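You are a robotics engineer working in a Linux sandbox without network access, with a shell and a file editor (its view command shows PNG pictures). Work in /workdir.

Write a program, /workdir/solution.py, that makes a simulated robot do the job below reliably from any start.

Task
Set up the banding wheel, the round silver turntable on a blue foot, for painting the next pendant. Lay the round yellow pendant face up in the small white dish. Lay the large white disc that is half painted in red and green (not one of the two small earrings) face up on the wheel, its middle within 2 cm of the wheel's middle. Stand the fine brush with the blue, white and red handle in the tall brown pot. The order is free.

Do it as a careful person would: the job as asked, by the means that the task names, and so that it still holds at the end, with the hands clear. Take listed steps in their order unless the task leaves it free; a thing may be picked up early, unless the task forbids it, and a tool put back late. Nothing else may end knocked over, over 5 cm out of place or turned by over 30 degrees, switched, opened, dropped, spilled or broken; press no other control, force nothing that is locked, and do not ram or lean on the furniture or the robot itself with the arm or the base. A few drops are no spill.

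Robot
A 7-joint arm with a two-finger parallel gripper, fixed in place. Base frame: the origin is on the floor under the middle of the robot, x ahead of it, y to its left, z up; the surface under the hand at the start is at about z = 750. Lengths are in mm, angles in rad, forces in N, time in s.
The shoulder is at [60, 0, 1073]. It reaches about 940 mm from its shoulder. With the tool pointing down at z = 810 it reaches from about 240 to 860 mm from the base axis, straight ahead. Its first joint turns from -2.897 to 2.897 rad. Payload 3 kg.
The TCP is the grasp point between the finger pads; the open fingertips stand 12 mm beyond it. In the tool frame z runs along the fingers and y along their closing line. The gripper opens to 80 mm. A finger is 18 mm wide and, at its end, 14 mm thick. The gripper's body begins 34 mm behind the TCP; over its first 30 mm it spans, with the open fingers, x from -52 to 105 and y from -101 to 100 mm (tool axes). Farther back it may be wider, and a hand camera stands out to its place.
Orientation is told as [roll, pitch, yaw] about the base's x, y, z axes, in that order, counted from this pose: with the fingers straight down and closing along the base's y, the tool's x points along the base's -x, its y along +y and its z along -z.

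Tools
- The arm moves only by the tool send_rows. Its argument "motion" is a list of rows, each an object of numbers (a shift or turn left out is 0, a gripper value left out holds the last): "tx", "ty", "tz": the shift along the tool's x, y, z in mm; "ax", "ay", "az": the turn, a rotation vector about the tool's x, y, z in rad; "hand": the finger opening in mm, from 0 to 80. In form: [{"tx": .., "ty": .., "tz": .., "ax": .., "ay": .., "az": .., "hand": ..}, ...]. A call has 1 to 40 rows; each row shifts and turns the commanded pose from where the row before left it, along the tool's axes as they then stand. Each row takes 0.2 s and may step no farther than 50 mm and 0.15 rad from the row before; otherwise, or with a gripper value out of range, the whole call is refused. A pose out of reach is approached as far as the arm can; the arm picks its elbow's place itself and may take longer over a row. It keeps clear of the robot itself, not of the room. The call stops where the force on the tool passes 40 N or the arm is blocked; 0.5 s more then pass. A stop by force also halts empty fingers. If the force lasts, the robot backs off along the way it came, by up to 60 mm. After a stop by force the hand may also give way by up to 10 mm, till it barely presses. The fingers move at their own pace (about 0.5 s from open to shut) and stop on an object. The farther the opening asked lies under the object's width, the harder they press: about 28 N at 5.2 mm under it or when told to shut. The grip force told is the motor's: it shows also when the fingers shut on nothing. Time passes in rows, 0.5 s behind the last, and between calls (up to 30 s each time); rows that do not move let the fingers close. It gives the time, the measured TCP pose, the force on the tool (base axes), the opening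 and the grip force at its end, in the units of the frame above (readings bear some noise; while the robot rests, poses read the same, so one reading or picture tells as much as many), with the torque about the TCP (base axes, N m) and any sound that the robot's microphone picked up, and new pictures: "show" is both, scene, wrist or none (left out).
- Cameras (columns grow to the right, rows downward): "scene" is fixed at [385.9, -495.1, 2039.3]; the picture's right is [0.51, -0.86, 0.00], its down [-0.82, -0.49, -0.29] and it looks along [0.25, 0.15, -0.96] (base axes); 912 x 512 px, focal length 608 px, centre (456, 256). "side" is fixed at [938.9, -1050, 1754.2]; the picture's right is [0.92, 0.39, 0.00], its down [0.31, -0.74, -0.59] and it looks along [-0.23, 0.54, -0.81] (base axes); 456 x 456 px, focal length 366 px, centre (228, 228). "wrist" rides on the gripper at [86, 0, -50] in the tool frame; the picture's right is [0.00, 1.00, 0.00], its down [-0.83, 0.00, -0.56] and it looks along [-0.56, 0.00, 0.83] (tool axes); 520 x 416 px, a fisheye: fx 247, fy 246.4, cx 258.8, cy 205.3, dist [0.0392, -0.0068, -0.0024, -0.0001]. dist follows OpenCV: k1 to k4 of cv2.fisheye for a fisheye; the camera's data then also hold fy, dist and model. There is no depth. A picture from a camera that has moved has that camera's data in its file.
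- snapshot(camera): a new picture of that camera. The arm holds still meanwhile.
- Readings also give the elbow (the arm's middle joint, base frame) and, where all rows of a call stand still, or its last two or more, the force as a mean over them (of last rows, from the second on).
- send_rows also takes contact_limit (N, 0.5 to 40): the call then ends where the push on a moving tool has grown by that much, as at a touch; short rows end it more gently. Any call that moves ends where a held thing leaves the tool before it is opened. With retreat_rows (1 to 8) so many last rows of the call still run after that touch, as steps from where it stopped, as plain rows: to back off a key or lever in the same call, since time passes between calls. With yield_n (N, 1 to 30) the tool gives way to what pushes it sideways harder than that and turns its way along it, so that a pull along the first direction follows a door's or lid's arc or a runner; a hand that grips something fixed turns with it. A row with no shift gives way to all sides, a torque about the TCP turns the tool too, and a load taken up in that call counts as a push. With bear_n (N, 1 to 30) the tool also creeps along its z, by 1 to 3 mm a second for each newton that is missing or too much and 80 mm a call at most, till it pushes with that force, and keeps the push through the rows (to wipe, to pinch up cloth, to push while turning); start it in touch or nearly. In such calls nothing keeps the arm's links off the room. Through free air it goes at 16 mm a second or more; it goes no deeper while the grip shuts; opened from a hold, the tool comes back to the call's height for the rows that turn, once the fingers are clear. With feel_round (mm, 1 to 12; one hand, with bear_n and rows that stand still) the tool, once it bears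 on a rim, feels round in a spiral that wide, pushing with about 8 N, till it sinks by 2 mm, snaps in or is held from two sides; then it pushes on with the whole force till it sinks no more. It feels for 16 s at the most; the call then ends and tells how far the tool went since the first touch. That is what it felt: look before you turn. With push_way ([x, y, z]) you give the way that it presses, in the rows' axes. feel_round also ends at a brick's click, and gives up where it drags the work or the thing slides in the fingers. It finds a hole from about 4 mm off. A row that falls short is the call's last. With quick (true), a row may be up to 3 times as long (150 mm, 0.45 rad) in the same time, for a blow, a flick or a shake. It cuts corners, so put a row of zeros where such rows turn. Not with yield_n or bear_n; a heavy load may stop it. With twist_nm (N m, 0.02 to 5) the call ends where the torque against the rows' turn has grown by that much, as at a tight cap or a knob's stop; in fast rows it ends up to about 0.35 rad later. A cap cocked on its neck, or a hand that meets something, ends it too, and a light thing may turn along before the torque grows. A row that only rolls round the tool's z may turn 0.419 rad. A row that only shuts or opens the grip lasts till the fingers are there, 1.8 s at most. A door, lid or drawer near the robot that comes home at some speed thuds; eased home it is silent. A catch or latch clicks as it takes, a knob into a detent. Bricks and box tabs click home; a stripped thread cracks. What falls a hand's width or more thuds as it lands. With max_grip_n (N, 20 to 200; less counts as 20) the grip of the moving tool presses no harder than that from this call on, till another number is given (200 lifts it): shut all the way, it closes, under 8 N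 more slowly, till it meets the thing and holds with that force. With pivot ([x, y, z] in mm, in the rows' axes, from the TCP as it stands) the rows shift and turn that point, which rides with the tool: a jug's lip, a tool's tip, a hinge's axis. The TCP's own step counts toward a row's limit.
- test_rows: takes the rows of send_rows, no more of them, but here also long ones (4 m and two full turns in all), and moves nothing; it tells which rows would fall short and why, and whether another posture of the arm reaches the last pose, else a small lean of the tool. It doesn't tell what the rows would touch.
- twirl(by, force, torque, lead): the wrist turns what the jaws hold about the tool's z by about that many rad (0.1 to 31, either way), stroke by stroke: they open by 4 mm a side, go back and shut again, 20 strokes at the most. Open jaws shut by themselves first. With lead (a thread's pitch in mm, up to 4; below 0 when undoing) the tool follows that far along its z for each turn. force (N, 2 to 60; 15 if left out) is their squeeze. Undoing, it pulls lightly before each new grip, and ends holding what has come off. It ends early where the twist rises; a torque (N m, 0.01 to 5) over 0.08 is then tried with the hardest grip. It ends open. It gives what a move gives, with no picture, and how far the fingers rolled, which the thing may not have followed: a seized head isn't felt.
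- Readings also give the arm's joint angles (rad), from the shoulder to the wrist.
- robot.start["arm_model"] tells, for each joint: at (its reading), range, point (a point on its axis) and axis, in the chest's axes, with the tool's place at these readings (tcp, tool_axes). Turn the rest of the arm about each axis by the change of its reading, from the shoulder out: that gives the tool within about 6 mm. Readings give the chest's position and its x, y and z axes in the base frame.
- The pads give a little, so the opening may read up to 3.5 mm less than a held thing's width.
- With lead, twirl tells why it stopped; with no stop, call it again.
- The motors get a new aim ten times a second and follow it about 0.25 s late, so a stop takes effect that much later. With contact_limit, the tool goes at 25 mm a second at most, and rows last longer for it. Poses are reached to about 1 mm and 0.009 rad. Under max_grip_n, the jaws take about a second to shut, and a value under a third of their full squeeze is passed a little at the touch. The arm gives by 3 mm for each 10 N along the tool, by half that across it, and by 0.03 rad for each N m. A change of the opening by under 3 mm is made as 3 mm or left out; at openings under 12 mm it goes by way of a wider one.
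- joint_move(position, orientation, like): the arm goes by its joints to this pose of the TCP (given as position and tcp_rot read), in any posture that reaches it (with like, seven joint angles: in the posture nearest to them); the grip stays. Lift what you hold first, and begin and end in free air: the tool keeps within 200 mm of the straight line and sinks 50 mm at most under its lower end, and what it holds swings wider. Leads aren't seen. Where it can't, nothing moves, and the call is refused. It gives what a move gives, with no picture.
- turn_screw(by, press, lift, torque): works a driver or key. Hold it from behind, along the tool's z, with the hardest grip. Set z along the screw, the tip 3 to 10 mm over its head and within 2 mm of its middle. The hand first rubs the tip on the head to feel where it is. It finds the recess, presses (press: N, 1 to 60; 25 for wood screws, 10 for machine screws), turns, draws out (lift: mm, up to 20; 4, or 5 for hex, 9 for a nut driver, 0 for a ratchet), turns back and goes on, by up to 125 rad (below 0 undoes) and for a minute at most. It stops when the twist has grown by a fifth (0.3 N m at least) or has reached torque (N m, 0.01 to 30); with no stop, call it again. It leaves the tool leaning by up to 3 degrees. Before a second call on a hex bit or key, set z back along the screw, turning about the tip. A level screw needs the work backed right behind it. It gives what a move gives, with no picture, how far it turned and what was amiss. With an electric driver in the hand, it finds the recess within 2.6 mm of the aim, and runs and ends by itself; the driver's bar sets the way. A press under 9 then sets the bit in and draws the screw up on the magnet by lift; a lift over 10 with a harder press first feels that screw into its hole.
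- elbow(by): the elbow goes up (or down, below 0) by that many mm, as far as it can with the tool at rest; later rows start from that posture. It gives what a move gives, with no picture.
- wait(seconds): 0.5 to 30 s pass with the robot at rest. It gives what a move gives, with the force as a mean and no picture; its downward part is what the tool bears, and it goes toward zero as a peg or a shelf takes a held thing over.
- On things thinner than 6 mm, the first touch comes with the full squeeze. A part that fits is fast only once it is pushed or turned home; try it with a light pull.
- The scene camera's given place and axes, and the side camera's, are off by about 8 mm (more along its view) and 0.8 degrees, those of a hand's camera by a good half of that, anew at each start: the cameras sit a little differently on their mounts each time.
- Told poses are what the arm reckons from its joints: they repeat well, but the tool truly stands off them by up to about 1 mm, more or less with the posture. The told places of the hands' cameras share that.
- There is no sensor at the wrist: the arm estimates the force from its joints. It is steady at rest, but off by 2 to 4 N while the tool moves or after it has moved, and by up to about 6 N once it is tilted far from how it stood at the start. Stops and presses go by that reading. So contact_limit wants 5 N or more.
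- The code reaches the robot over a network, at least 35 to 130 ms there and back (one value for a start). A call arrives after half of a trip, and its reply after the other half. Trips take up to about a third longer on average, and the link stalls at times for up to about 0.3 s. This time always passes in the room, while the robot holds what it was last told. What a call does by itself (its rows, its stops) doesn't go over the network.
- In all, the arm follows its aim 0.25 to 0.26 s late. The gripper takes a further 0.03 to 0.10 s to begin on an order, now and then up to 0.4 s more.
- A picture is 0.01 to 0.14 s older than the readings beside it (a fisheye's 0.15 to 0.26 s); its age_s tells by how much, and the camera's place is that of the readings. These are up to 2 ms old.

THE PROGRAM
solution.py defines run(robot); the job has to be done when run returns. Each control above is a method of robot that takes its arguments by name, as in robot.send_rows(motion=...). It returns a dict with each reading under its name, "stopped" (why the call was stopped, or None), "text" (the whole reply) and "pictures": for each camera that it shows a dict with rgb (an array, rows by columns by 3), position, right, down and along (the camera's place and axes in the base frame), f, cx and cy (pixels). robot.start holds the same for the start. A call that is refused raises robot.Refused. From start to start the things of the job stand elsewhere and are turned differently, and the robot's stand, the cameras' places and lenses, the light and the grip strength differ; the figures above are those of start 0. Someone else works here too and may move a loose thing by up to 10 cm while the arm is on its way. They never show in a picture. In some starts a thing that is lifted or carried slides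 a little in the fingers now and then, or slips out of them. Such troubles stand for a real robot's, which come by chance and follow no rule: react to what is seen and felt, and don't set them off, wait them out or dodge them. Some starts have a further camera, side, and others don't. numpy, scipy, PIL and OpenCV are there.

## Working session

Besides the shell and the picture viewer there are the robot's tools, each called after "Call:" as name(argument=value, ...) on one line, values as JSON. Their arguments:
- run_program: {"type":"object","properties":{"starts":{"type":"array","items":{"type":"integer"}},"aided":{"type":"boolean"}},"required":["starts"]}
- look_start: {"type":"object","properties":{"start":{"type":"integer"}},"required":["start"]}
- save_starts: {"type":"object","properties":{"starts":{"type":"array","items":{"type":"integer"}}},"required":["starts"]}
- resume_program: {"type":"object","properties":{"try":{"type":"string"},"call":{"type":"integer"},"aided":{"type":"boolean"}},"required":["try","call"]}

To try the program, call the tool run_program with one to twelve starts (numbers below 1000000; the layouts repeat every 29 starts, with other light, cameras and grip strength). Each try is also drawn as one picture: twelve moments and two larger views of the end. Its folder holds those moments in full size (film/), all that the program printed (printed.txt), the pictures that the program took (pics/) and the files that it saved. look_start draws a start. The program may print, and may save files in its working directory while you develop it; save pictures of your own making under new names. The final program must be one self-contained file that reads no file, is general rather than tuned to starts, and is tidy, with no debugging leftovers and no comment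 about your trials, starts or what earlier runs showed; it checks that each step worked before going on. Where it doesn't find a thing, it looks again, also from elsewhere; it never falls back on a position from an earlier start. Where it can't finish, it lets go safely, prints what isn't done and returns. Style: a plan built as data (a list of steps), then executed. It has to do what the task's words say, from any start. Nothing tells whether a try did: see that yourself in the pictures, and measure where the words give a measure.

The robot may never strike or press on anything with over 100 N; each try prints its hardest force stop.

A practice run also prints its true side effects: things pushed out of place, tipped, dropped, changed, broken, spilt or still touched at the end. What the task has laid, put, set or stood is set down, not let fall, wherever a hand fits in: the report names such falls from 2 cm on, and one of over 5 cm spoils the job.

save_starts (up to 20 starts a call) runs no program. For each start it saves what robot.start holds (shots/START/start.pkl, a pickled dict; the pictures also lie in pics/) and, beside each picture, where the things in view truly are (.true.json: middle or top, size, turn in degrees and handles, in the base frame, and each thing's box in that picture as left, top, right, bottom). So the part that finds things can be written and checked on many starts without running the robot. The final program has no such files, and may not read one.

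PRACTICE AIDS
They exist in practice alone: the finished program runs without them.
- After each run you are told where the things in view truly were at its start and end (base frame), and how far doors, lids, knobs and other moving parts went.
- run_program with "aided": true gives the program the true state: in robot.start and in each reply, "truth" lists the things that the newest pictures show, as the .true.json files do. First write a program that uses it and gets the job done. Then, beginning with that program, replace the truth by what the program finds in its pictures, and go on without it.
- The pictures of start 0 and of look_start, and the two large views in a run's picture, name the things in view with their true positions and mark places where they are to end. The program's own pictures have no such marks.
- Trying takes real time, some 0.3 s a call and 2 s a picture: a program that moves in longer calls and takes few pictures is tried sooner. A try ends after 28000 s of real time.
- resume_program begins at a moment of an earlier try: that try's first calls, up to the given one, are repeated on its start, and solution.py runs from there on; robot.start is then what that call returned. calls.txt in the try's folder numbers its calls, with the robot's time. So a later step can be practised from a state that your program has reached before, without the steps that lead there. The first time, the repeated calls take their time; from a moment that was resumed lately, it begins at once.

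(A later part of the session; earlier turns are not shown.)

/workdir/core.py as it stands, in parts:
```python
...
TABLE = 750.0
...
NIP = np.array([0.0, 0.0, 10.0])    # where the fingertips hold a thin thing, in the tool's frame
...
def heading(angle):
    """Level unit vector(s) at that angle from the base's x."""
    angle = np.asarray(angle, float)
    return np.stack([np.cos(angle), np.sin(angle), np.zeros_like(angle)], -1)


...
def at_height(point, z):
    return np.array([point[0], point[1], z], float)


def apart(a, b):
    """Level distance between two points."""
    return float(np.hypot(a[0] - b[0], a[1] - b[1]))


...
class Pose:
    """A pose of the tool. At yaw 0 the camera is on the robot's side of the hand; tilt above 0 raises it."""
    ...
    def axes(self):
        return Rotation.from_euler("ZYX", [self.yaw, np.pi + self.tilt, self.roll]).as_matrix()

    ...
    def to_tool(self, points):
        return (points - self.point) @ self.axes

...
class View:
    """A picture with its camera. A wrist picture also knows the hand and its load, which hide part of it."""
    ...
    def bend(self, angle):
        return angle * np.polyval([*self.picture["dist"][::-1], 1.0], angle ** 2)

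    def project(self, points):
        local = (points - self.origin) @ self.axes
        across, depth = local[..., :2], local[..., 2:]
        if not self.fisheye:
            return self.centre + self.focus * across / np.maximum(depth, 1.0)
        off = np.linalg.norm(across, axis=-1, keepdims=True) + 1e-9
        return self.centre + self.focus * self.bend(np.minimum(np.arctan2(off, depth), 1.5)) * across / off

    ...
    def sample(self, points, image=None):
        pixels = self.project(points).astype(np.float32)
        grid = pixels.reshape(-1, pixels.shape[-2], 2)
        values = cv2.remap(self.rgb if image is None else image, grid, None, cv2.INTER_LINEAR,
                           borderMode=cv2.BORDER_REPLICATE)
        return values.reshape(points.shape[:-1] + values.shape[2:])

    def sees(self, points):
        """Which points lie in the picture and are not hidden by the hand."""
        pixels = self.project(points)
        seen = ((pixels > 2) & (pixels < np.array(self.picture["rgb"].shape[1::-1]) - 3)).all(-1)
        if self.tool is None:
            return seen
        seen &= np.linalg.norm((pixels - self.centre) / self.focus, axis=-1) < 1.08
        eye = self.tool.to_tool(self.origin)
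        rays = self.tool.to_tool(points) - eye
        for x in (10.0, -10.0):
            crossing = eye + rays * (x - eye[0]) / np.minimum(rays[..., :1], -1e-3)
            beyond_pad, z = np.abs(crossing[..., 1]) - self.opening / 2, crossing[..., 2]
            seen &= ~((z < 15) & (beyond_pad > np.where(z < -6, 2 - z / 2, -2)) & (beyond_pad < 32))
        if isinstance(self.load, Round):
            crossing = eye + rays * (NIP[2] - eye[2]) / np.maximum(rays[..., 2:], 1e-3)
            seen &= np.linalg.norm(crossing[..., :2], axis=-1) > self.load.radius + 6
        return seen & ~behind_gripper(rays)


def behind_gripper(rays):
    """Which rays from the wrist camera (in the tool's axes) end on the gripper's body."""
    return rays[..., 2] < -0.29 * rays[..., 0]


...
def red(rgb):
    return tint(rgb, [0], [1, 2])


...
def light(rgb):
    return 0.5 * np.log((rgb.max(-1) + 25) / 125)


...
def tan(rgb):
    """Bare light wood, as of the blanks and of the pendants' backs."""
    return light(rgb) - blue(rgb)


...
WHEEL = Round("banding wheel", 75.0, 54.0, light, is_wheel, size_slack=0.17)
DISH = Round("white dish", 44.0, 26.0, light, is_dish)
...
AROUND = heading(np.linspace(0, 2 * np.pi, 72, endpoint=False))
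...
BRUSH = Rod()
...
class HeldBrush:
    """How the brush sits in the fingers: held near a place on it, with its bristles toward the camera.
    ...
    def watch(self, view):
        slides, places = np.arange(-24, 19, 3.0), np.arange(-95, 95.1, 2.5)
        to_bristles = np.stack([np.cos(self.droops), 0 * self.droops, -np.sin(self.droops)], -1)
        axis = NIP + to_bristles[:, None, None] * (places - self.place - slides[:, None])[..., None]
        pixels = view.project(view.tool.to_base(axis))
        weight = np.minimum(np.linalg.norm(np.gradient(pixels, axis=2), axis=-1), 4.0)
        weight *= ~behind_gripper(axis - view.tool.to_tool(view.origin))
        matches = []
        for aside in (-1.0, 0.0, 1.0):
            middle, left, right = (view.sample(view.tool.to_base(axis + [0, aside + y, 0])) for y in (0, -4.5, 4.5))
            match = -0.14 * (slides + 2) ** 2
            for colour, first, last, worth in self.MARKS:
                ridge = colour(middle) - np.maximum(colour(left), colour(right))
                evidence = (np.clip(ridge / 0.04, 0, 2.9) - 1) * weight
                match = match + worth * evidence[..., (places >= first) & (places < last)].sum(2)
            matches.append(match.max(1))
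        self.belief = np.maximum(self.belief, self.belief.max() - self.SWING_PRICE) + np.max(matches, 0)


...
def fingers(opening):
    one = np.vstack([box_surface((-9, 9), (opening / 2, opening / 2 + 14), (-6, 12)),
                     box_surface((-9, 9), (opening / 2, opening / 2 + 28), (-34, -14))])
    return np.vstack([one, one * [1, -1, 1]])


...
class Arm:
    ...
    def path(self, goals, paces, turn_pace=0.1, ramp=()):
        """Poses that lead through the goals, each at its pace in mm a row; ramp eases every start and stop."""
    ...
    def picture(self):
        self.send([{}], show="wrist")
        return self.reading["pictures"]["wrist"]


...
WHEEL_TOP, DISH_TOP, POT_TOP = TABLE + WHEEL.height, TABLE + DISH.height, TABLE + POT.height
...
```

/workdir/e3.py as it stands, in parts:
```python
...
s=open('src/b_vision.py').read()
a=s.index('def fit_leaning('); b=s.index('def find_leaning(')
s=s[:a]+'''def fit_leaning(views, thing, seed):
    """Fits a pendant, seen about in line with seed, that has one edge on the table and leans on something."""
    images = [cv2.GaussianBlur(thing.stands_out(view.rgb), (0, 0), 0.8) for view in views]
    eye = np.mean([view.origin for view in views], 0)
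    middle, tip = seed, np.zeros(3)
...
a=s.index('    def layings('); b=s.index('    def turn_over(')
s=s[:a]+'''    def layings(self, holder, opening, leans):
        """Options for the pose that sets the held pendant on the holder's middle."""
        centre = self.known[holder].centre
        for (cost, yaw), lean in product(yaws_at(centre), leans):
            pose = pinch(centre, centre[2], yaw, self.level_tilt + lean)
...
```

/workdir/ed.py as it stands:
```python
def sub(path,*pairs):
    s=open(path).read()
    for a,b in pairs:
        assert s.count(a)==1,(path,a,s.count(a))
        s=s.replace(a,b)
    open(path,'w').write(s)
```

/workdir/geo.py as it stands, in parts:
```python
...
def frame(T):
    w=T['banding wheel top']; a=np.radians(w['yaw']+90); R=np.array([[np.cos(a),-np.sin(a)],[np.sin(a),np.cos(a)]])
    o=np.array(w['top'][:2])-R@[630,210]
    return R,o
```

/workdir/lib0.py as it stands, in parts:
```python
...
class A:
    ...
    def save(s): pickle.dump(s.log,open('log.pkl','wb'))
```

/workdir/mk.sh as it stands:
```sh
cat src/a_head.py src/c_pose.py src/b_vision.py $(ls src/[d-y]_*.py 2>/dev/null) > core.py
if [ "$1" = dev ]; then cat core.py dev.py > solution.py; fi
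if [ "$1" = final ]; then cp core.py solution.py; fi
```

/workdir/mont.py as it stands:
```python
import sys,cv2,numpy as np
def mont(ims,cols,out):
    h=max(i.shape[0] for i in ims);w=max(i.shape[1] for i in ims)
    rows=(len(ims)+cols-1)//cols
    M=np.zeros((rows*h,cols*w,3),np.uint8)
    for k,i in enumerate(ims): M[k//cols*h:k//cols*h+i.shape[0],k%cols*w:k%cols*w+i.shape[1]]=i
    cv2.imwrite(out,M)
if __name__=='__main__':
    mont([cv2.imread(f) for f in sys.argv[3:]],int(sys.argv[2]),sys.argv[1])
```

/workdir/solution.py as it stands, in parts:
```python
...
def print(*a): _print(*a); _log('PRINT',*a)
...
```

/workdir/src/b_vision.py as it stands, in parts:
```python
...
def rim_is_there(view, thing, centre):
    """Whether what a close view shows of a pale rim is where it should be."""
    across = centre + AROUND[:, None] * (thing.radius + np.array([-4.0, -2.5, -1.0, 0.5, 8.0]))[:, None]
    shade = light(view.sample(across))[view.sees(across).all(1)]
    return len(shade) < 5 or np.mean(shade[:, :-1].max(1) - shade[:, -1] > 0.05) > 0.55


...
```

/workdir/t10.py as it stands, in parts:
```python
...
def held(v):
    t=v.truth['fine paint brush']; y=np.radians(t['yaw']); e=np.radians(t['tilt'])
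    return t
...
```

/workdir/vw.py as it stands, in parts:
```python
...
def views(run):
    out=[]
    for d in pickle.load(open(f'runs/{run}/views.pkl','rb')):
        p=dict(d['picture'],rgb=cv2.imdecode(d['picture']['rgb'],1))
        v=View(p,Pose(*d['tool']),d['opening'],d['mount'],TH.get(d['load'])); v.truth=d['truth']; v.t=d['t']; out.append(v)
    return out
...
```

```bash
cd /workdir && cp final_v1.py solution.py; grep -n -A22 -m1 "CHOOSE the pot" runs/065_start1011/log.txt | cut -c1-160; grep -c "pot_is_there 0" runs/065_start1011/log.txt; grep fit_mount runs/065_start1011/log.txt; cat vw.py; cat > t50.py <<'E'
import pickle,glob,sys,re
import numpy as np,cv2
from core import *
def load(run):
    L=pickle.load(open(run+'/views.pkl','rb'))
    return L
def mkview(e):
    p=dict(e['picture'],rgb=cv2.imdecode(e['picture']['rgb'],1))
    return View(p,Pose(*e['tool']),e['opening'],e['mount'],BRUSH if e['load']=='fine brush' else None)
def cases(run):
    out=[];look=None
    for l in open(run+'/log.txt'):
        if l.startswith('LOOK'): look=int(l.split()[1])
        if 'pot_is_there' in l: out.append((look,float(l.split()[1])))
    return out
if __name__=='__main__':
    run='runs/065_start1011';L=load(run);ims=[]
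    cs=cases(run)
    for k,r in cs[:2]+cs[-4:]:
        v=mkview(L[k]);c=np.array([723.,320,845])
        mouth = c + AROUND[:, None] * np.arange(9, 31, 3)[:, None]
        ok=v.sees(mouth) & (np.abs(v.tool.to_tool(mouth)[..., 1]) > 6)
        rgb=v.sample(mouth)[ok];good=(red(rgb) > 0.2) | (light(rgb) < -0.4)
        print(k,r,ok.sum(),good.mean())
        im=cv2.resize(v.picture['rgb'][300:400,200:310],None,fx=5,fy=5,interpolation=cv2.INTER_NEAREST)
        for p,g in zip(v.project(mouth)[ok],good): cv2.circle(im,tuple(np.int32((p-[200,300]+.5)*5)),1,(0,255,0) if g else (0,0,255),-1)
        ims.append(im)
    cv2.imwrite('v/a.png',np.vstack([np.hstack(ims[:3]),np.hstack(ims[3:])])[...,::-1])
E
python3 t50.py
```

```text
94:CHOOSE the pot cost 3.0 rank 0 [718. 339. 905.] [-96.  70.] stretch 665 
95-  t 144.1 32  [ 636.7  196.5 1027.4] [-88.  70.] w 3.2 42.1 F [1.7, -0.6, 2.9]   q3 -0.108
96- spot brown pot (array([722.5, 323.1, 845. ]), 0.59, '', '')
97-LOOK 21
98- droop 0.1
99- spot brown pot (array([722.5, 323.1, 845. ]), 0.59, '', '')
100-CHOOSE the pot cost 3.0 rank 0 [717. 338. 905.] [-96.  70.] stretch 663 
101-  t 149.2 17  [ 712.   349.7 1027.2] [-96.  70.] w 3.2 42.4 F [1.0, -0.7, 0.9]   q3 -0.03
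102-LOOK 22
103- droop 0.1
104- pot_is_there 0.0
105-CHOOSE the pot cost 3.0 rank 0 [717. 338. 905.] [-96.  70.] stretch 663 
106-  t 154.2 17  [ 634.1  196.2 1027.5] [-88.  70.] w 3.2 41.9 F [0.8, 1.5, 3.1]   q3 -0.143
107- spot brown pot (array([722.4, 323.5, 845. ]), 0.57, '', '')
108-LOOK 23
109- droop 0.1
110- spot brown pot (array([722.4, 323.5, 845. ]), 0.57, '', '')
111-CHOOSE the pot cost 3.0 rank 0 [716. 338. 905.] [-96.  70.] stretch 663 
112-  t 159.3 17  [ 712.4  349.5 1027.3] [-97.  70.] w 3.2 42.6 F [-0.9, 0.5, 3.0]   q3 -0.026
113-LOOK 24
114- droop 0.1
115- pot_is_there 0.0
116-CHOOSE the pot cost 3.0 rank 0 [716. 338. 905.] [-96.  70.] stretch 663 
20
 fit_mount [array([ 1.04 ,  7.53 , -8.645,  0.   ,  0.   , -0.   ]), array([331.762, 629.418, 804.   ]), np.float64(0.285)]
import pickle,glob,sys,numpy as np,cv2
from core import *
from mont import mont
TH={t.name:t for t in (WHEEL,DISH,POT,PENDANT,DISC,BRUSH)}
def views(run):
    out=[]
    for d in pickle.load(open(f'runs/{run}/views.pkl','rb')):
        p=dict(d['picture'],rgb=cv2.imdecode(d['picture']['rgb'],1))
        v=View(p,Pose(*d['tool']),d['opening'],d['mount'],TH.get(d['load'])); v.truth=d['truth']; v.t=d['t']; out.append(v)
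    return out
def pic(v,label='',pts=()):
    im=v.picture['rgb'][...,::-1].copy()
    for P in pts:
        for (x,y),s in zip(v.project(P),v.sees(P)): cv2.circle(im,(int(round(x)),int(round(y))),1,(0,255,0) if s else (0,0,255),-1)
    cv2.putText(im,str(label),(5,18),0,.6,(0,255,255),2); return im
if __name__=='__main__':
    V=views(sys.argv[1]); idx=[int(a) for a in sys.argv[2:]]
    mont([pic(V[i],i) for i in idx],min(3,len(idx)),'v/a.png')
22 0.0 357 0.47058823529411764
24 0.0 365 0.4821917808219178
74 0.0 355 0.4422535211267606
76 0.0 359 0.44846796657381616
82 1.0 404 0.7277227722772277
83 1.0 191 0.7172774869109948
```

View /workdir/v/a.png

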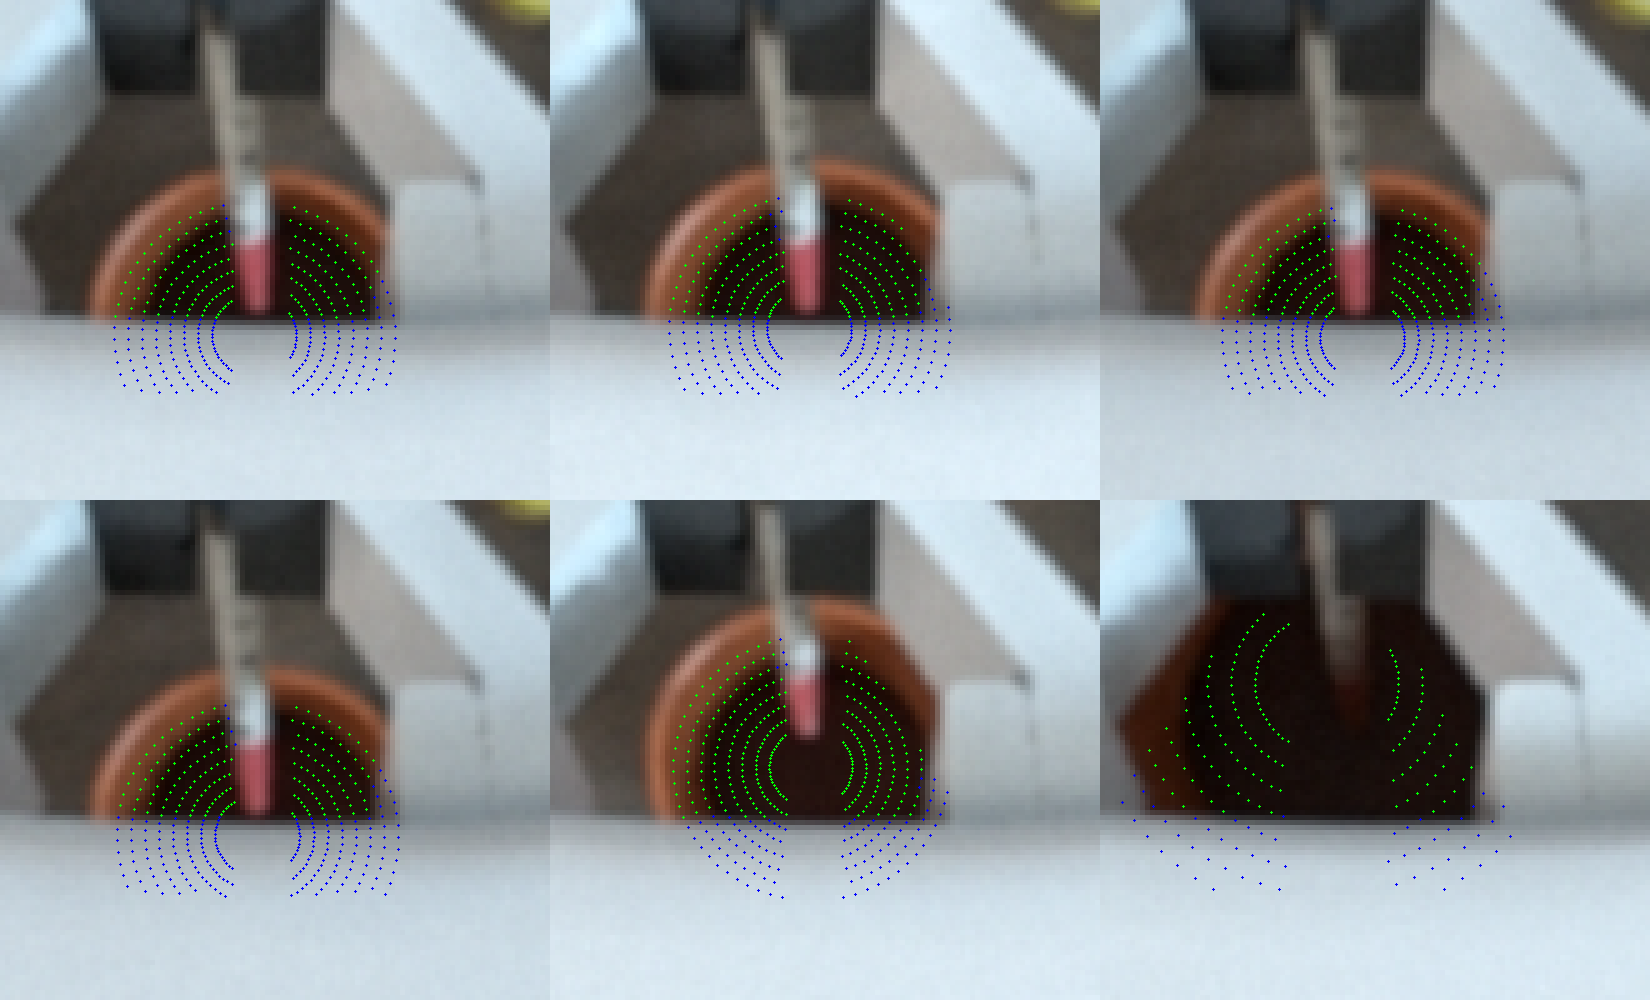

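```bash
cd /workdir && cat > t51.py <<'E'
import pickle,glob,sys,re,os
import numpy as np,cv2
from core import *
from vw import views
rows=[]
runs=[r for r in sorted(glob.glob('runs/0[56]*_start*')) if os.path.exists(r+'/views.pkl') and r[5:8] in ('055','056','057','058','059','063','065')]
for run in runs:
    try: V=views(run[5:])
    except Exception as e: continue
    if len(V)<10 or not np.any(V[-1].origin-V[-1].picture['position']): continue
    g=np.array([cv2.GaussianBlur(v.picture['rgb'].astype(np.float32),(0,0),0.6) for v in V[3:]])
    # edge = where pictures stop differing in texture: strongest median vertical gradient
    grad=np.median(np.abs(g[:,2:]-g[:,:-2]).sum(-1),0)
    v=V[-1]; eye=v.tool.to_tool(v.origin)
    out=[]
    for col in (110,180,258,340,410):
        prof=grad[:,col-3:col+4].mean(1); r=330+prof[330:400].argmax()+1
        px=np.array([col,r],float); across=(px-v.centre)/v.focus; off=np.linalg.norm(across); a=np.linspace(0,1.4,300)
        across=across/off*np.tan(np.interp(off,v.bend(a),a)); ray=(across@v.axes[:,:2].T+v.axes[:,2])@v.tool.axes
        out.append(-ray[2]/ray[0])
    rows.append([*eye,*out]); 
rows=np.array(rows); np.save('edge.npy',rows)
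np.set_printoptions(precision=3,suppress=True,linewidth=150)
print(rows[np.argsort(rows[:,2])][::3]); print(len(rows))
for k in range(3,8):
    f=least_squares(lambda p:(p[1]-rows[:,2])/(rows[:,0]-p[0])-rows[:,k],[0,-30],loss='cauchy',f_scale=0.01); print(f.x,np.percentile(f.fun,[2,10,50,90,98]))
E
python3 t51.py
```

```text
[[ 87.16    6.618 -60.42    0.354   0.349   0.35    0.351   0.349]
 [ 92.602   7.079 -58.272   0.293   0.287   0.291   0.294   0.294]
 [ 86.288   0.614 -56.584   0.438   0.301   0.302   0.302   0.439]
 [ 84.524   3.554 -54.368   0.267   0.268   0.264   0.267   0.407]
 [ 90.258  -0.506 -54.038   0.365   0.234   0.235   0.238   0.369]
 [ 80.432  -0.013 -51.962   0.255   0.257   0.257   0.26    0.261]
 [ 85.373  -1.152 -51.427   0.372   0.229   0.231   0.231   0.233]
 [ 93.865   6.484 -50.478   0.199   0.196   0.487   0.197   0.195]
 [ 86.52   -3.14  -50.142   0.348   0.206   0.206   0.207   0.209]
 [ 87.71    0.41  -49.829   0.196   0.198   0.205   0.199   0.203]
 [ 83.129  -0.774 -48.997   0.192   0.189   0.445   0.194   0.196]
 [ 83.538  -2.335 -48.507   0.197   0.196   0.202   0.197   0.2  ]
 [ 85.79   -0.086 -47.381   0.185   0.185   0.379   0.189   0.185]
 [ 81.436   6.223 -47.046   0.16    0.37    0.375   0.446   0.312]
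 [ 80.933  -0.599 -44.421   0.137   0.367   0.477   0.449   0.141]
 [ 82.732   0.894 -43.026   0.222   0.472   0.434   0.496   0.219]
 [ 75.06   -1.658 -39.853   0.203   0.342   0.45    0.408   0.294]]
49
[ 10.929 -34.576] [-0.146 -0.133 -0.005  0.008  0.015]
[ 10.566 -34.539] [-0.352 -0.273 -0.003  0.007  0.011]
[  5.655 -33.204] [-0.357 -0.308 -0.01   0.007  0.012]
[ 10.833 -34.502] [-0.378 -0.276 -0.004  0.007  0.012]
[  9.391 -33.939] [-0.147 -0.136 -0.007  0.008  0.015]
```

```bash
cd /workdir && python3 - <<'E'
from ed import sub
sub('src/b_vision.py',
('''        eye = self.tool.to_tool(self.origin)
        rays = self.tool.to_tool(points) - eye
''','''        eye, points = self.tool.to_tool(self.origin), self.tool.to_tool(points)
        rays = points - eye
'''),
('''        return seen & ~behind_gripper(rays)


def behind_gripper(rays):
    """Which rays from the wrist camera (in the tool's axes) end on the gripper's body."""
    return rays[..., 2] < -0.29 * rays[..., 0]
''','''        return seen & ~behind_gripper(eye, points)


def behind_gripper(eye, points):
    """Which points the front edge of the gripper's body hides from a camera at eye; all in the tool's frame."""
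    rays, edge = points - eye, np.array([10.0, 0.0, -31.0]) - eye
    return rays[..., 2] * edge[0] > rays[..., 0] * edge[2]
'''))
sub('src/d_brush.py',("~behind_gripper(axis - view.tool.to_tool(view.origin))","~behind_gripper(view.tool.to_tool(view.origin), axis)"))
E
sh mk.sh; cat > t52.py <<'E'
import pickle,glob,sys,re,os
import numpy as np,cv2
import core, final_v1 as old
from core import *
from multiprocessing import Pool
def mk(m,d):
    p=dict(d['picture'],rgb=cv2.imdecode(d['picture']['rgb'],1))
    return m.View(p,m.Pose(*d['tool']),d['opening'],d['mount'],m.BRUSH if d['load']=='fine brush' else None)
def share(m,v,c):
    mouth = c + AROUND[:, None] * np.arange(9, 31, 3)[:, None]
    rgb = v.sample(mouth)[v.sees(mouth) & (np.abs(v.tool.to_tool(mouth)[..., 1]) > 6)]
    return len(rgb), round(float(np.mean((red(rgb) > 0.2) | (light(rgb) < -0.4))),2) if len(rgb) else None
def one(run):
    L=pickle.load(open(run+'/views.pkl','rb'));out=[];look=None;c=None;held=None;dr=[];pend=None
    for l in open(run+'/log.txt'):
        if l.startswith('LOOK'): look=int(l.split()[1])
        m=re.match(r' spot brown pot \(array\(\[(.*?)\]',l)
        if m: cn=np.array([float(x) for x in m[1].split(',')]); c=cn
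        if l.startswith('CHOOSE the pot'): cc=c
        m=re.match(r'CHOOSE the brush.*\(([\d.]+), (-?\d+), (-?[\d.]+), (\w+)',l)
        if m: held=[M.HeldBrush(int(m[2]),-float(m[3])) for M in (old,core)]
        if l.startswith(' droop') and held:
            for M,h in zip((old,core),held): h.watch(mk(M,L[look]))
            v=mk(core,L[look]); t=L[look]['truth'].get('fine paint brush'); td=None
            if t:
                q=v.tool.to_tool(np.array(t['middle'],float))-NIP; td=round(float(np.arctan2(q[2],-q[0])),2)
            dr.append((run[5:],look,round(float(held[0].droop),2),round(float(held[1].droop),2),td))
        if 'pot_is_there' in l and cc is not None:
            t=L[look]['truth'].get('brush pot')
            out.append((run[5:],look,round(apart(t['middle'],cc)) if t else None,share(old,mk(old,L[look]),cc),share(core,mk(core,L[look]),cc)))
    return out,dr
def safe(run):
    try: return one(run)
    except Exception as e: return [],[]
if __name__=='__main__':
    runs=[r for r in sorted(glob.glob('runs/0[456]*_start*')) if os.path.exists(r+'/views.pkl')]
    R=Pool(6).map(safe,runs); P=sum((r[0] for r in R),[]); D=sum((r[1] for r in R),[])
    pickle.dump((P,D),open('t52.pkl','wb'))
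    print(len(runs),len(P),len(D))
    ok=[p for p in P if p[2] is not None and p[2]<10]
    print('pot there: worst new',sorted(ok,key=lambda p:p[4][1] if p[4][1] is not None else 2)[:8])
    print('fewest',sorted(ok,key=lambda p:p[4][0])[:4])
    print('old low',sorted([p for p in ok if '1011' not in p[0]],key=lambda p:p[3][1] or 2)[:5])
    print('others',[p for p in P if p[2] is None or p[2]>=10])
    d=np.array([x[2:] for x in D if x[4] is not None]); 
    for k in (0,1): print(np.percentile(np.abs(d[:,k]-d[:,2]),[50,90,97,100]))
    print([x for x in D if x[4] is not None and max(abs(x[2]-x[4]),abs(x[3]-x[4]))>0.1])
E
python3 t52.py
```

```text
100 2 2
pot there: worst new []
fewest []
old low []
others [('058_start160', 73, None, (346, 0.99), (353, 0.99)), ('058_start160', 74, None, (119, 0.98), (123, 0.98))]Traceback (most recent call last):
  File "/workdir/t52.py", line 46, in <module>
    for k in (0,1): print(np.percentile(np.abs(d[:,k]-d[:,2]),[50,90,97,100]))
                                               ~^^^^^
IndexError: too many indices for array: array is 1-dimensional, but 2 were indexed
```

```bash
cd /workdir && python3 - <<'E' 2>&1 | tail -20
import t52,pickle
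L=pickle.load(open('runs/063_start175/views.pkl','rb')); print([list(l['truth'].keys())[:3] for l in L[-6:]])
print(t52.one('runs/063_start175'))
E
grep "CHOOSE the brush" runs/063_start175/log.txt; grep "spot brown" runs/063_start175/log.txt | head -3
```

```text
[['yellow pendant', 'mixing dish', 'half-painted pendant'], ['yellow pendant', 'mixing dish', 'half-painted pendant'], ['yellow pendant', 'mixing dish', 'half-painted pendant'], ['yellow pendant', 'mixing dish', 'half-painted pendant'], ['yellow pendant', 'mixing dish', 'half-painted pendant'], ['yellow pendant', 'mixing dish', 'half-painted pendant']]
Traceback (most recent call last):
  File "<stdin>", line 3, in <module>
  File "/workdir/t52.py", line 26, in one
    q=v.tool.to_tool(np.array(t['middle'],float))-NIP; td=round(float(np.arctan2(q[2],-q[0])),2)
                              ~^^^^^^^^^^
KeyError: 'middle'
CHOOSE the brush cost 9.8 rank 0 [838. 170. 765.] [-30. -16.] stretch 675 (1.6333333333333335, 57, -0.28, False)
 spot brown pot (array([602.7, 270.5, 845. ]), 0.86, '', '')
 spot brown pot (array([603.8, 273.2, 845. ]), 0.49, '', '')
 spot brown pot (array([603.8, 273.2, 845. ]), 0.49, '', '')
```

```bash
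cd /workdir && python3 - <<'E' 2>&1 | tail -20
import pickle
L=pickle.load(open('runs/063_start175/views.pkl','rb')); print(L[-8]['truth'].get('fine paint brush'),L[-8]['truth'].get('brush pot'))
E
```

```text
{'name': 'fine paint brush', 'centre': [598.0, 289.0, 975.0], 'size': [190.0, 5.0, 5.0], 'yaw': 112.0, 'tilt': 81, 'foot_top_z': [880.0, 1069.0]} {'name': 'brush pot', 'centre': [603.0, 271.0, 797.0], 'size': [72.0, 72.0, 95.0], 'yaw': 102.0, 'tilt': 0, 'foot_top_z': [750.0, 845.0]}
```

```bash
cd /workdir && sed -i "s/t\['middle'\]/t['centre']/g" t52.py && python3 t52.py
```

```text
100 174 197
pot there: worst new [('062_start160', 12, 6, (103, 0.97), (118, 0.91)), ('065_start1011', 36, 3, (386, 0.51), (174, 0.92)), ('065_start1011', 40, 3, (376, 0.5), (179, 0.93)), ('065_start1011', 70, 3, (376, 0.51), (168, 0.93)), ('065_start1011', 72, 4, (378, 0.52), (178, 0.93)), ('065_start1011', 74, 3, (372, 0.48), (162, 0.93)), ('065_start1011', 26, 4, (380, 0.5), (157, 0.94)), ('065_start1011', 28, 3, (382, 0.51), (170, 0.94))]
fewest [('052_start145', 32, 4, (0, None), (0, None)), ('052_start145', 33, 4, (33, 1.0), (33, 1.0)), ('052_start127', 33, 3, (52, 1.0), (52, 1.0)), ('040_start130', 33, 3, (86, 1.0), (86, 1.0))]
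old low [('052_start130', 40, 4, (139, 0.83), (116, 0.96)), ('040_start137', 45, 2, (200, 0.86), (152, 0.98)), ('052_start130', 39, 4, (413, 0.89), (362, 1.0)), ('040_start137', 44, 2, (362, 0.9), (220, 1.0)), ('063_start179', 31, 2, (129, 0.92), (113, 0.97))]
others [('058_start160', 73, None, (346, 0.99), (353, 0.99)), ('058_start160', 74, None, (119, 0.98), (123, 0.98))]
[0.02 0.04 0.05 0.11]
[0.02 0.04 0.05 0.11]
[('052_start127', 32, 0.69, 0.69, 0.58)]
```

```bash
cd /workdir && for f in $(grep -l -i "passed\|over 40\|force on the tool" runs/05[2-9]_*/log.txt runs/06*/log.txt); do echo "== $f"; grep -i -B3 -A2 "passed\|over 40\|force on the tool" $f | cut -c1-190 | head -14; done; grep -h "rim_is_there" runs/05[2-9]_*/log.txt runs/06*/log.txt | sort | uniq -c
```

```text
== runs/058_start151/log.txt
  t 155.9 16 guard [506.5 113.8 797.4] [0. 0.] w 79.8 0.0 F [0.3, -1.4, -0.7]   q3 -0.08
LOOK 21
 spot half-painted disc (array([507.5, 115.1, 753. ]), 0.98, '', '')
  t 159.9 13 guard [506.7 113.8 762.5] [0. 0.] w 79.8 0.1 F [-2.0, -0.5, -1.5] stopped in row 12: the force on the tool passed its limit at  q3 -0.056
  t 161.6 3  [506.8 113.8 762.5] [0. 0.] w 64.5 35.2 F [-1.8, -0.7, -1.6]   q3 -0.056
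CHOOSE the banding wheel cost 0.2 rank 0 [631. 261. 816.] [-9.  0.] stretch 542 
== runs/059_start168/log.txt
LOOK 6
 spot yellow pendant (array([594.9, 186.1, 807. ]), 0.99, '', '')
  t 40.0 15 guard [596.3 186.8 816.1] [103.  -0.] w 73.9 0.1 F [2.4, 0.6, 2.1] stopped in row 15: touch   q3 0.328
  t 41.1 3  [594.1 186.2 816.4] [103.  -0.] w 54.7 34.2 F [2.1, 0.8, 0.9] stopped in row 2: the force on the tool passed its limit at   q3 0.328
CHOOSE the white dish cost 1.9 rank 0 [ 713. -220.  788.] [163.   0.] stretch 606 
  t 48.2 31  [ 713.  -219.7  807.3] [163.   0.] w 54.7 33.1 F [1.7, -0.8, 1.1]   q3 0.319
== runs/061_start160/log.txt
LOOK 20
 spot fine brush (array([983.2, 131.3, 752.5]), 0.46, '', '')
  t 362.8 15 guard [911.8 144.8 764.2] [175.  29.] w 17.4 0.0 F [-0.8, -1.0, 1.5] stopped in row 15: touch   q3 -0.11
  t 363.8 3  [913.  145.3 767.4] [175.  29.] w 0.0 0.1 F [-1.1, -0.5, 3.5] stopped in row 2: the force on the tool passed its limit at   q3 -0.108
  t 364.7 1  [913.  145.5 767.4] [175.  29.] w 16.8 0.0 F [-0.6, 0.0, 4.0]   q3 -0.108
PRINT Again (stand the fine brush in the pot): the fingers closed to 0 mm, which is not the fine brush
    191  rim_is_there 1.0
```

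```bash
cd /workdir && cat > t53.py <<'E'
import pickle,glob,sys,re,os
import numpy as np,cv2
from core import *
from vw import views
from multiprocessing import Pool
def share(view,thing,centre):
    across = centre + AROUND[:, None] * (thing.radius + np.array([-4.0, -2.5, -1.0, 0.5, 8.0]))[:, None]
    shade = light(view.sample(across))[view.sees(across).all(1)]
    return len(shade), round(float(np.mean(shade[:, :-1].max(1) - shade[:, -1] > 0.05)),2) if len(shade) else None
def one(run):
    V=views(run[5:]);out=[]
    for l in open(run+'/log.txt'):
        if l.startswith('LOOK'): look=int(l.split()[1])
        m=re.match(r'CHOOSE the (white dish|banding wheel) ',l)
        if m: th=DISH if 'dish' in m[1] else WHEEL
        if 'rim_is_there' in l:
            t=V[look].truth.get('mixing dish' if th is DISH else 'banding wheel top')
            if t:
                c=at_height(t.get('centre') or t.get('top'),TABLE+th.height)
                out.append((run[5:],look,th.name,l.split()[1],[share(V[look],th,c+d) for d in ([0,0,0],[1.5,0,0],[0,-1.5,0])]))
    return out
if __name__=='__main__':
    runs=[r for r in sorted(glob.glob('runs/0[456]*_start*')) if os.path.exists(r+'/views.pkl')]
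    P=sum(Pool(6).map(one,runs),[]); print(len(P))
    for p in sorted(P,key=lambda p:min(x[1] if x[1] is not None else 2 for x in p[4]))[:10]: print(p)
    print([p for p in P if p[3]!='1.0'][:10])
E
python3 t53.py
```

```text
293
('058_start156', 10, 'white dish', '1.0', [(43, 0.6), (42, 0.6), (43, 0.58)])
('052_start127', 8, 'white dish', '1.0', [(41, 0.68), (42, 0.62), (41, 0.71)])
('055_start141', 11, 'white dish', '1.0', [(47, 0.68), (45, 0.62), (47, 0.74)])
('058_start158', 8, 'white dish', '1.0', [(42, 0.64), (42, 0.64), (44, 0.7)])
('063_start183', 8, 'white dish', '1.0', [(44, 0.73), (44, 0.64), (45, 0.69)])
('065_start1011', 8, 'white dish', '1.0', [(44, 0.66), (44, 0.66), (45, 0.67)])
('058_start159', 8, 'white dish', '1.0', [(43, 0.7), (43, 0.72), (45, 0.67)])
('051_start149', 18, 'white dish', '1.0', [(44, 0.68), (44, 0.7), (44, 0.68)])
('059_start170', 8, 'white dish', '1.0', [(44, 0.68), (44, 0.68), (45, 0.73)])
('053_start141', 12, 'white dish', '1.0', [(42, 0.71), (43, 0.7), (44, 0.73)])
[]
```

```bash
cd /workdir && cat > t54.py <<'E'
from t53 import *
from mont import mont
ims=[]
for run,k in [('058_start156',10),('052_start127',8),('055_start141',11),('058_start158',8),('063_start183',8),('065_start1011',8)]:
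    v=views(run)[k]; c=at_height(v.truth['mixing dish']['centre'],DISH_TOP)
    across = c + AROUND[:, None] * (44 + np.array([-4.0, -2.5, -1.0, 0.5, 8.0]))[:, None]
    ok=v.sees(across).all(1); shade=light(v.sample(across))[ok]; good=shade[:, :-1].max(1) - shade[:, -1] > 0.05
    im=cv2.resize(v.picture['rgb'][140:380,130:390],None,fx=2,fy=2)[...,::-1].copy()
    for P,g in zip(v.project(across[ok]),good):
        for p in P[[2,4]]: cv2.circle(im,tuple(np.int32((p-[130,140]+.5)*2)),2,(0,255,0) if g else (0,0,255),-1)
    ims.append(im)
mont(ims,3,'v/a.png')
E
python3 t54.py
```

```text
(no output)
```

View /workdir/v/a.png

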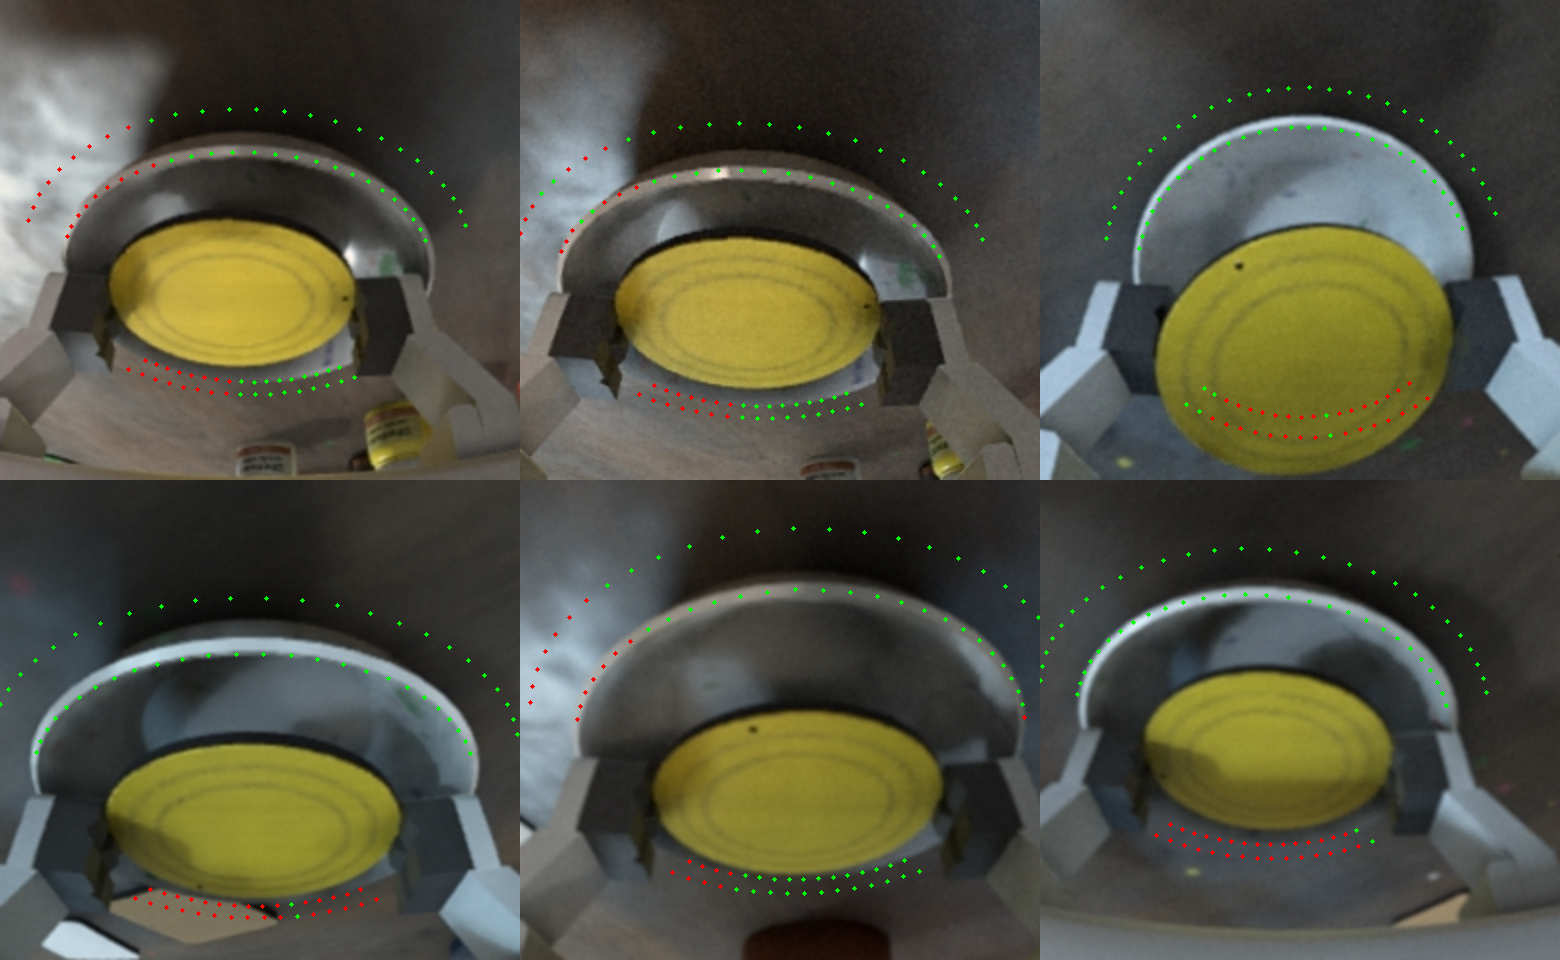

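```bash
cd /workdir && cat > t55.py <<'E'
import pickle,glob,sys,re,os
import numpy as np,cv2
from core import *
from vw import views
from multiprocessing import Pool
def tests(view,thing,centre):
    out=[]
    across = centre + AROUND[:, None] * (thing.radius + np.array([-4.0, -2.5, -1.0, 0.5, 8.0]))[:, None]
    seen=view.sees(across).all(1); near=view.tool.to_tool(across[:,0])[:,0]>0
    sh = light(view.sample(across))
    m=lambda g,s: float(np.mean(g[s])) if s.sum()>=5 else np.nan
    d=sh[:, :-1] - sh[:, -1:]
    out+= [m(d.max(1)>0.05,seen), m(d.max(1)>0.05,seen&near), m(np.abs(d).max(1)>0.05,seen&near), m(np.abs(d).max(1)>0.08,seen&near)]
    across = centre + AROUND[:, None] * (thing.radius + np.arange(-4,4.1,1))[:, None]
    seen=view.sees(across).all(1); sh = light(view.sample(across)); e=np.abs(sh[:,2:]-sh[:,:-2]).max(1)
    out+=[m(e>t,seen&near) for t in (0.05,0.07,0.09)]
    return out
def one(run):
    V=views(run[5:]);T=[];F=[];rng=np.random.default_rng(1)
    for l in open(run+'/log.txt'):
        if l.startswith('LOOK'): look=int(l.split()[1])
        m=re.match(r'CHOOSE the (white dish|banding wheel) ',l)
        if m: th=DISH if 'dish' in m[1] else WHEEL
        if 'rim_is_there' in l:
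            t=V[look].truth.get('mixing dish' if th is DISH else 'banding wheel top')
            if t:
                c=at_height(t.get('centre') or t.get('top'),TABLE+th.height)
                T+=[[th is DISH]+tests(V[look],th,c+d) for d in ([0,0,0],[1.5,0,0],[0,-1.5,0])]
                F+=[[th is DISH]+tests(V[look],th,c+heading(rng.uniform(0,6.3))*rng.uniform(25,70)) for _ in range(10)]
    return T,F
if __name__=='__main__':
    runs=[r for r in sorted(glob.glob('runs/0[456]*_start*')) if os.path.exists(r+'/views.pkl')]
    R=Pool(6).map(one,runs); T=np.array(sum((r[0] for r in R),[]));F=np.array(sum((r[1] for r in R),[]))
    np.set_printoptions(precision=2,suppress=True)
    for dish in (1,0):
        t,f=T[T[:,0]==dish,1:],F[F[:,0]==dish,1:]
        print('dish' if dish else 'wheel',len(t),np.isnan(t).mean(0),np.isnan(f).mean(0)); print(np.nanpercentile(t,[0,1,5],axis=0)); print(np.nanpercentile(f,[90,97,99,100],axis=0))
E
python3 t55.py
```

```text
dish 471 [0. 0. 0. 0. 0. 0. 0.] [0.   0.29 0.29 0.29 0.29 0.29 0.29]
[[0.58 0.59 0.92 0.85 0.94 0.89 0.83]
 [0.63 0.65 0.97 0.89 0.99 0.94 0.88]
 [0.7  0.81 1.   0.97 1.   1.   0.97]]
[[0.46 0.52 0.83 0.68 0.55 0.42 0.36]
 [0.61 0.69 0.95 0.84 0.69 0.6  0.5 ]
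 [0.76 0.8  1.   0.93 0.8  0.68 0.64]
 [1.   0.93 1.   1.   1.   1.   1.  ]]
wheel 408 [0. 0. 0. 0. 0. 0. 0.] [0.   0.07 0.07 0.07 0.07 0.07 0.07]
[[0.72 0.82 0.91 0.86 0.97 0.94 0.86]
 [0.75 0.85 0.97 0.89 1.   0.97 0.91]
 [0.88 0.9  0.97 0.93 1.   1.   0.97]]
[[0.38 0.42 0.74 0.56 0.54 0.44 0.36]
 [0.47 0.57 0.82 0.67 0.64 0.54 0.43]
 [0.52 0.66 0.88 0.74 0.72 0.62 0.5 ]
 [0.63 0.91 1.   0.91 0.78 0.68 0.62]]
```

```bash
cd /workdir && python3 - <<'E'
from ed import sub
sub('src/b_vision.py',
('''    """Whether what a close view shows of a pale rim is where it should be."""
    across = centre + AROUND[:, None] * (thing.radius + np.array([-4.0, -2.5, -1.0, 0.5, 8.0]))[:, None]
    shade = light(view.sample(across))[view.sees(across).all(1)]
    return len(shade) < 5 or np.mean(shade[:, :-1].max(1) - shade[:, -1] > 0.05) > 0.55
''','''    """Whether a sharp edge runs where the rim should be, on the camera's side of the fingers."""
    across = centre + AROUND[:, None] * (thing.radius + np.arange(-4.0, 4.5))[:, None]
    shade = light(view.sample(across))[(view.sees(across) & (view.tool.to_tool(across)[..., 0] > 0)).all(1)]
    return len(shade) < 5 or np.mean(np.abs(shade[:, 2:] - shade[:, :-2]).max(1) > 0.07) > 0.72
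'''))
E
sh mk.sh dev; cat > t56.py <<'E'
from t53 import *
def one(run):
    V=views(run[5:]);out=[]
    for l in open(run+'/log.txt'):
        if l.startswith('LOOK'): look=int(l.split()[1])
        m=re.match(r'CHOOSE the (white dish|banding wheel) ',l)
        if m: th=DISH if 'dish' in m[1] else WHEEL
        if 'rim_is_there' in l:
            t=V[look].truth.get('mixing dish' if th is DISH else 'banding wheel top')
            if t:
                c=at_height(t.get('centre') or t.get('top'),TABLE+th.height)
                out+=[rim_is_there(V[look],th,c+3*heading(a)) for a in range(6)]
    return out
if __name__=='__main__':
    runs=[r for r in sorted(glob.glob('runs/0[456]*_start*')) if os.path.exists(r+'/views.pkl')]
    P=sum(Pool(6).map(one,runs),[]); print(len(P),np.mean(P))
E
python3 t56.py; grep -l "rim_is_there 0" runs/*/log.txt
```

```text
1758 0.9926052332195677
```

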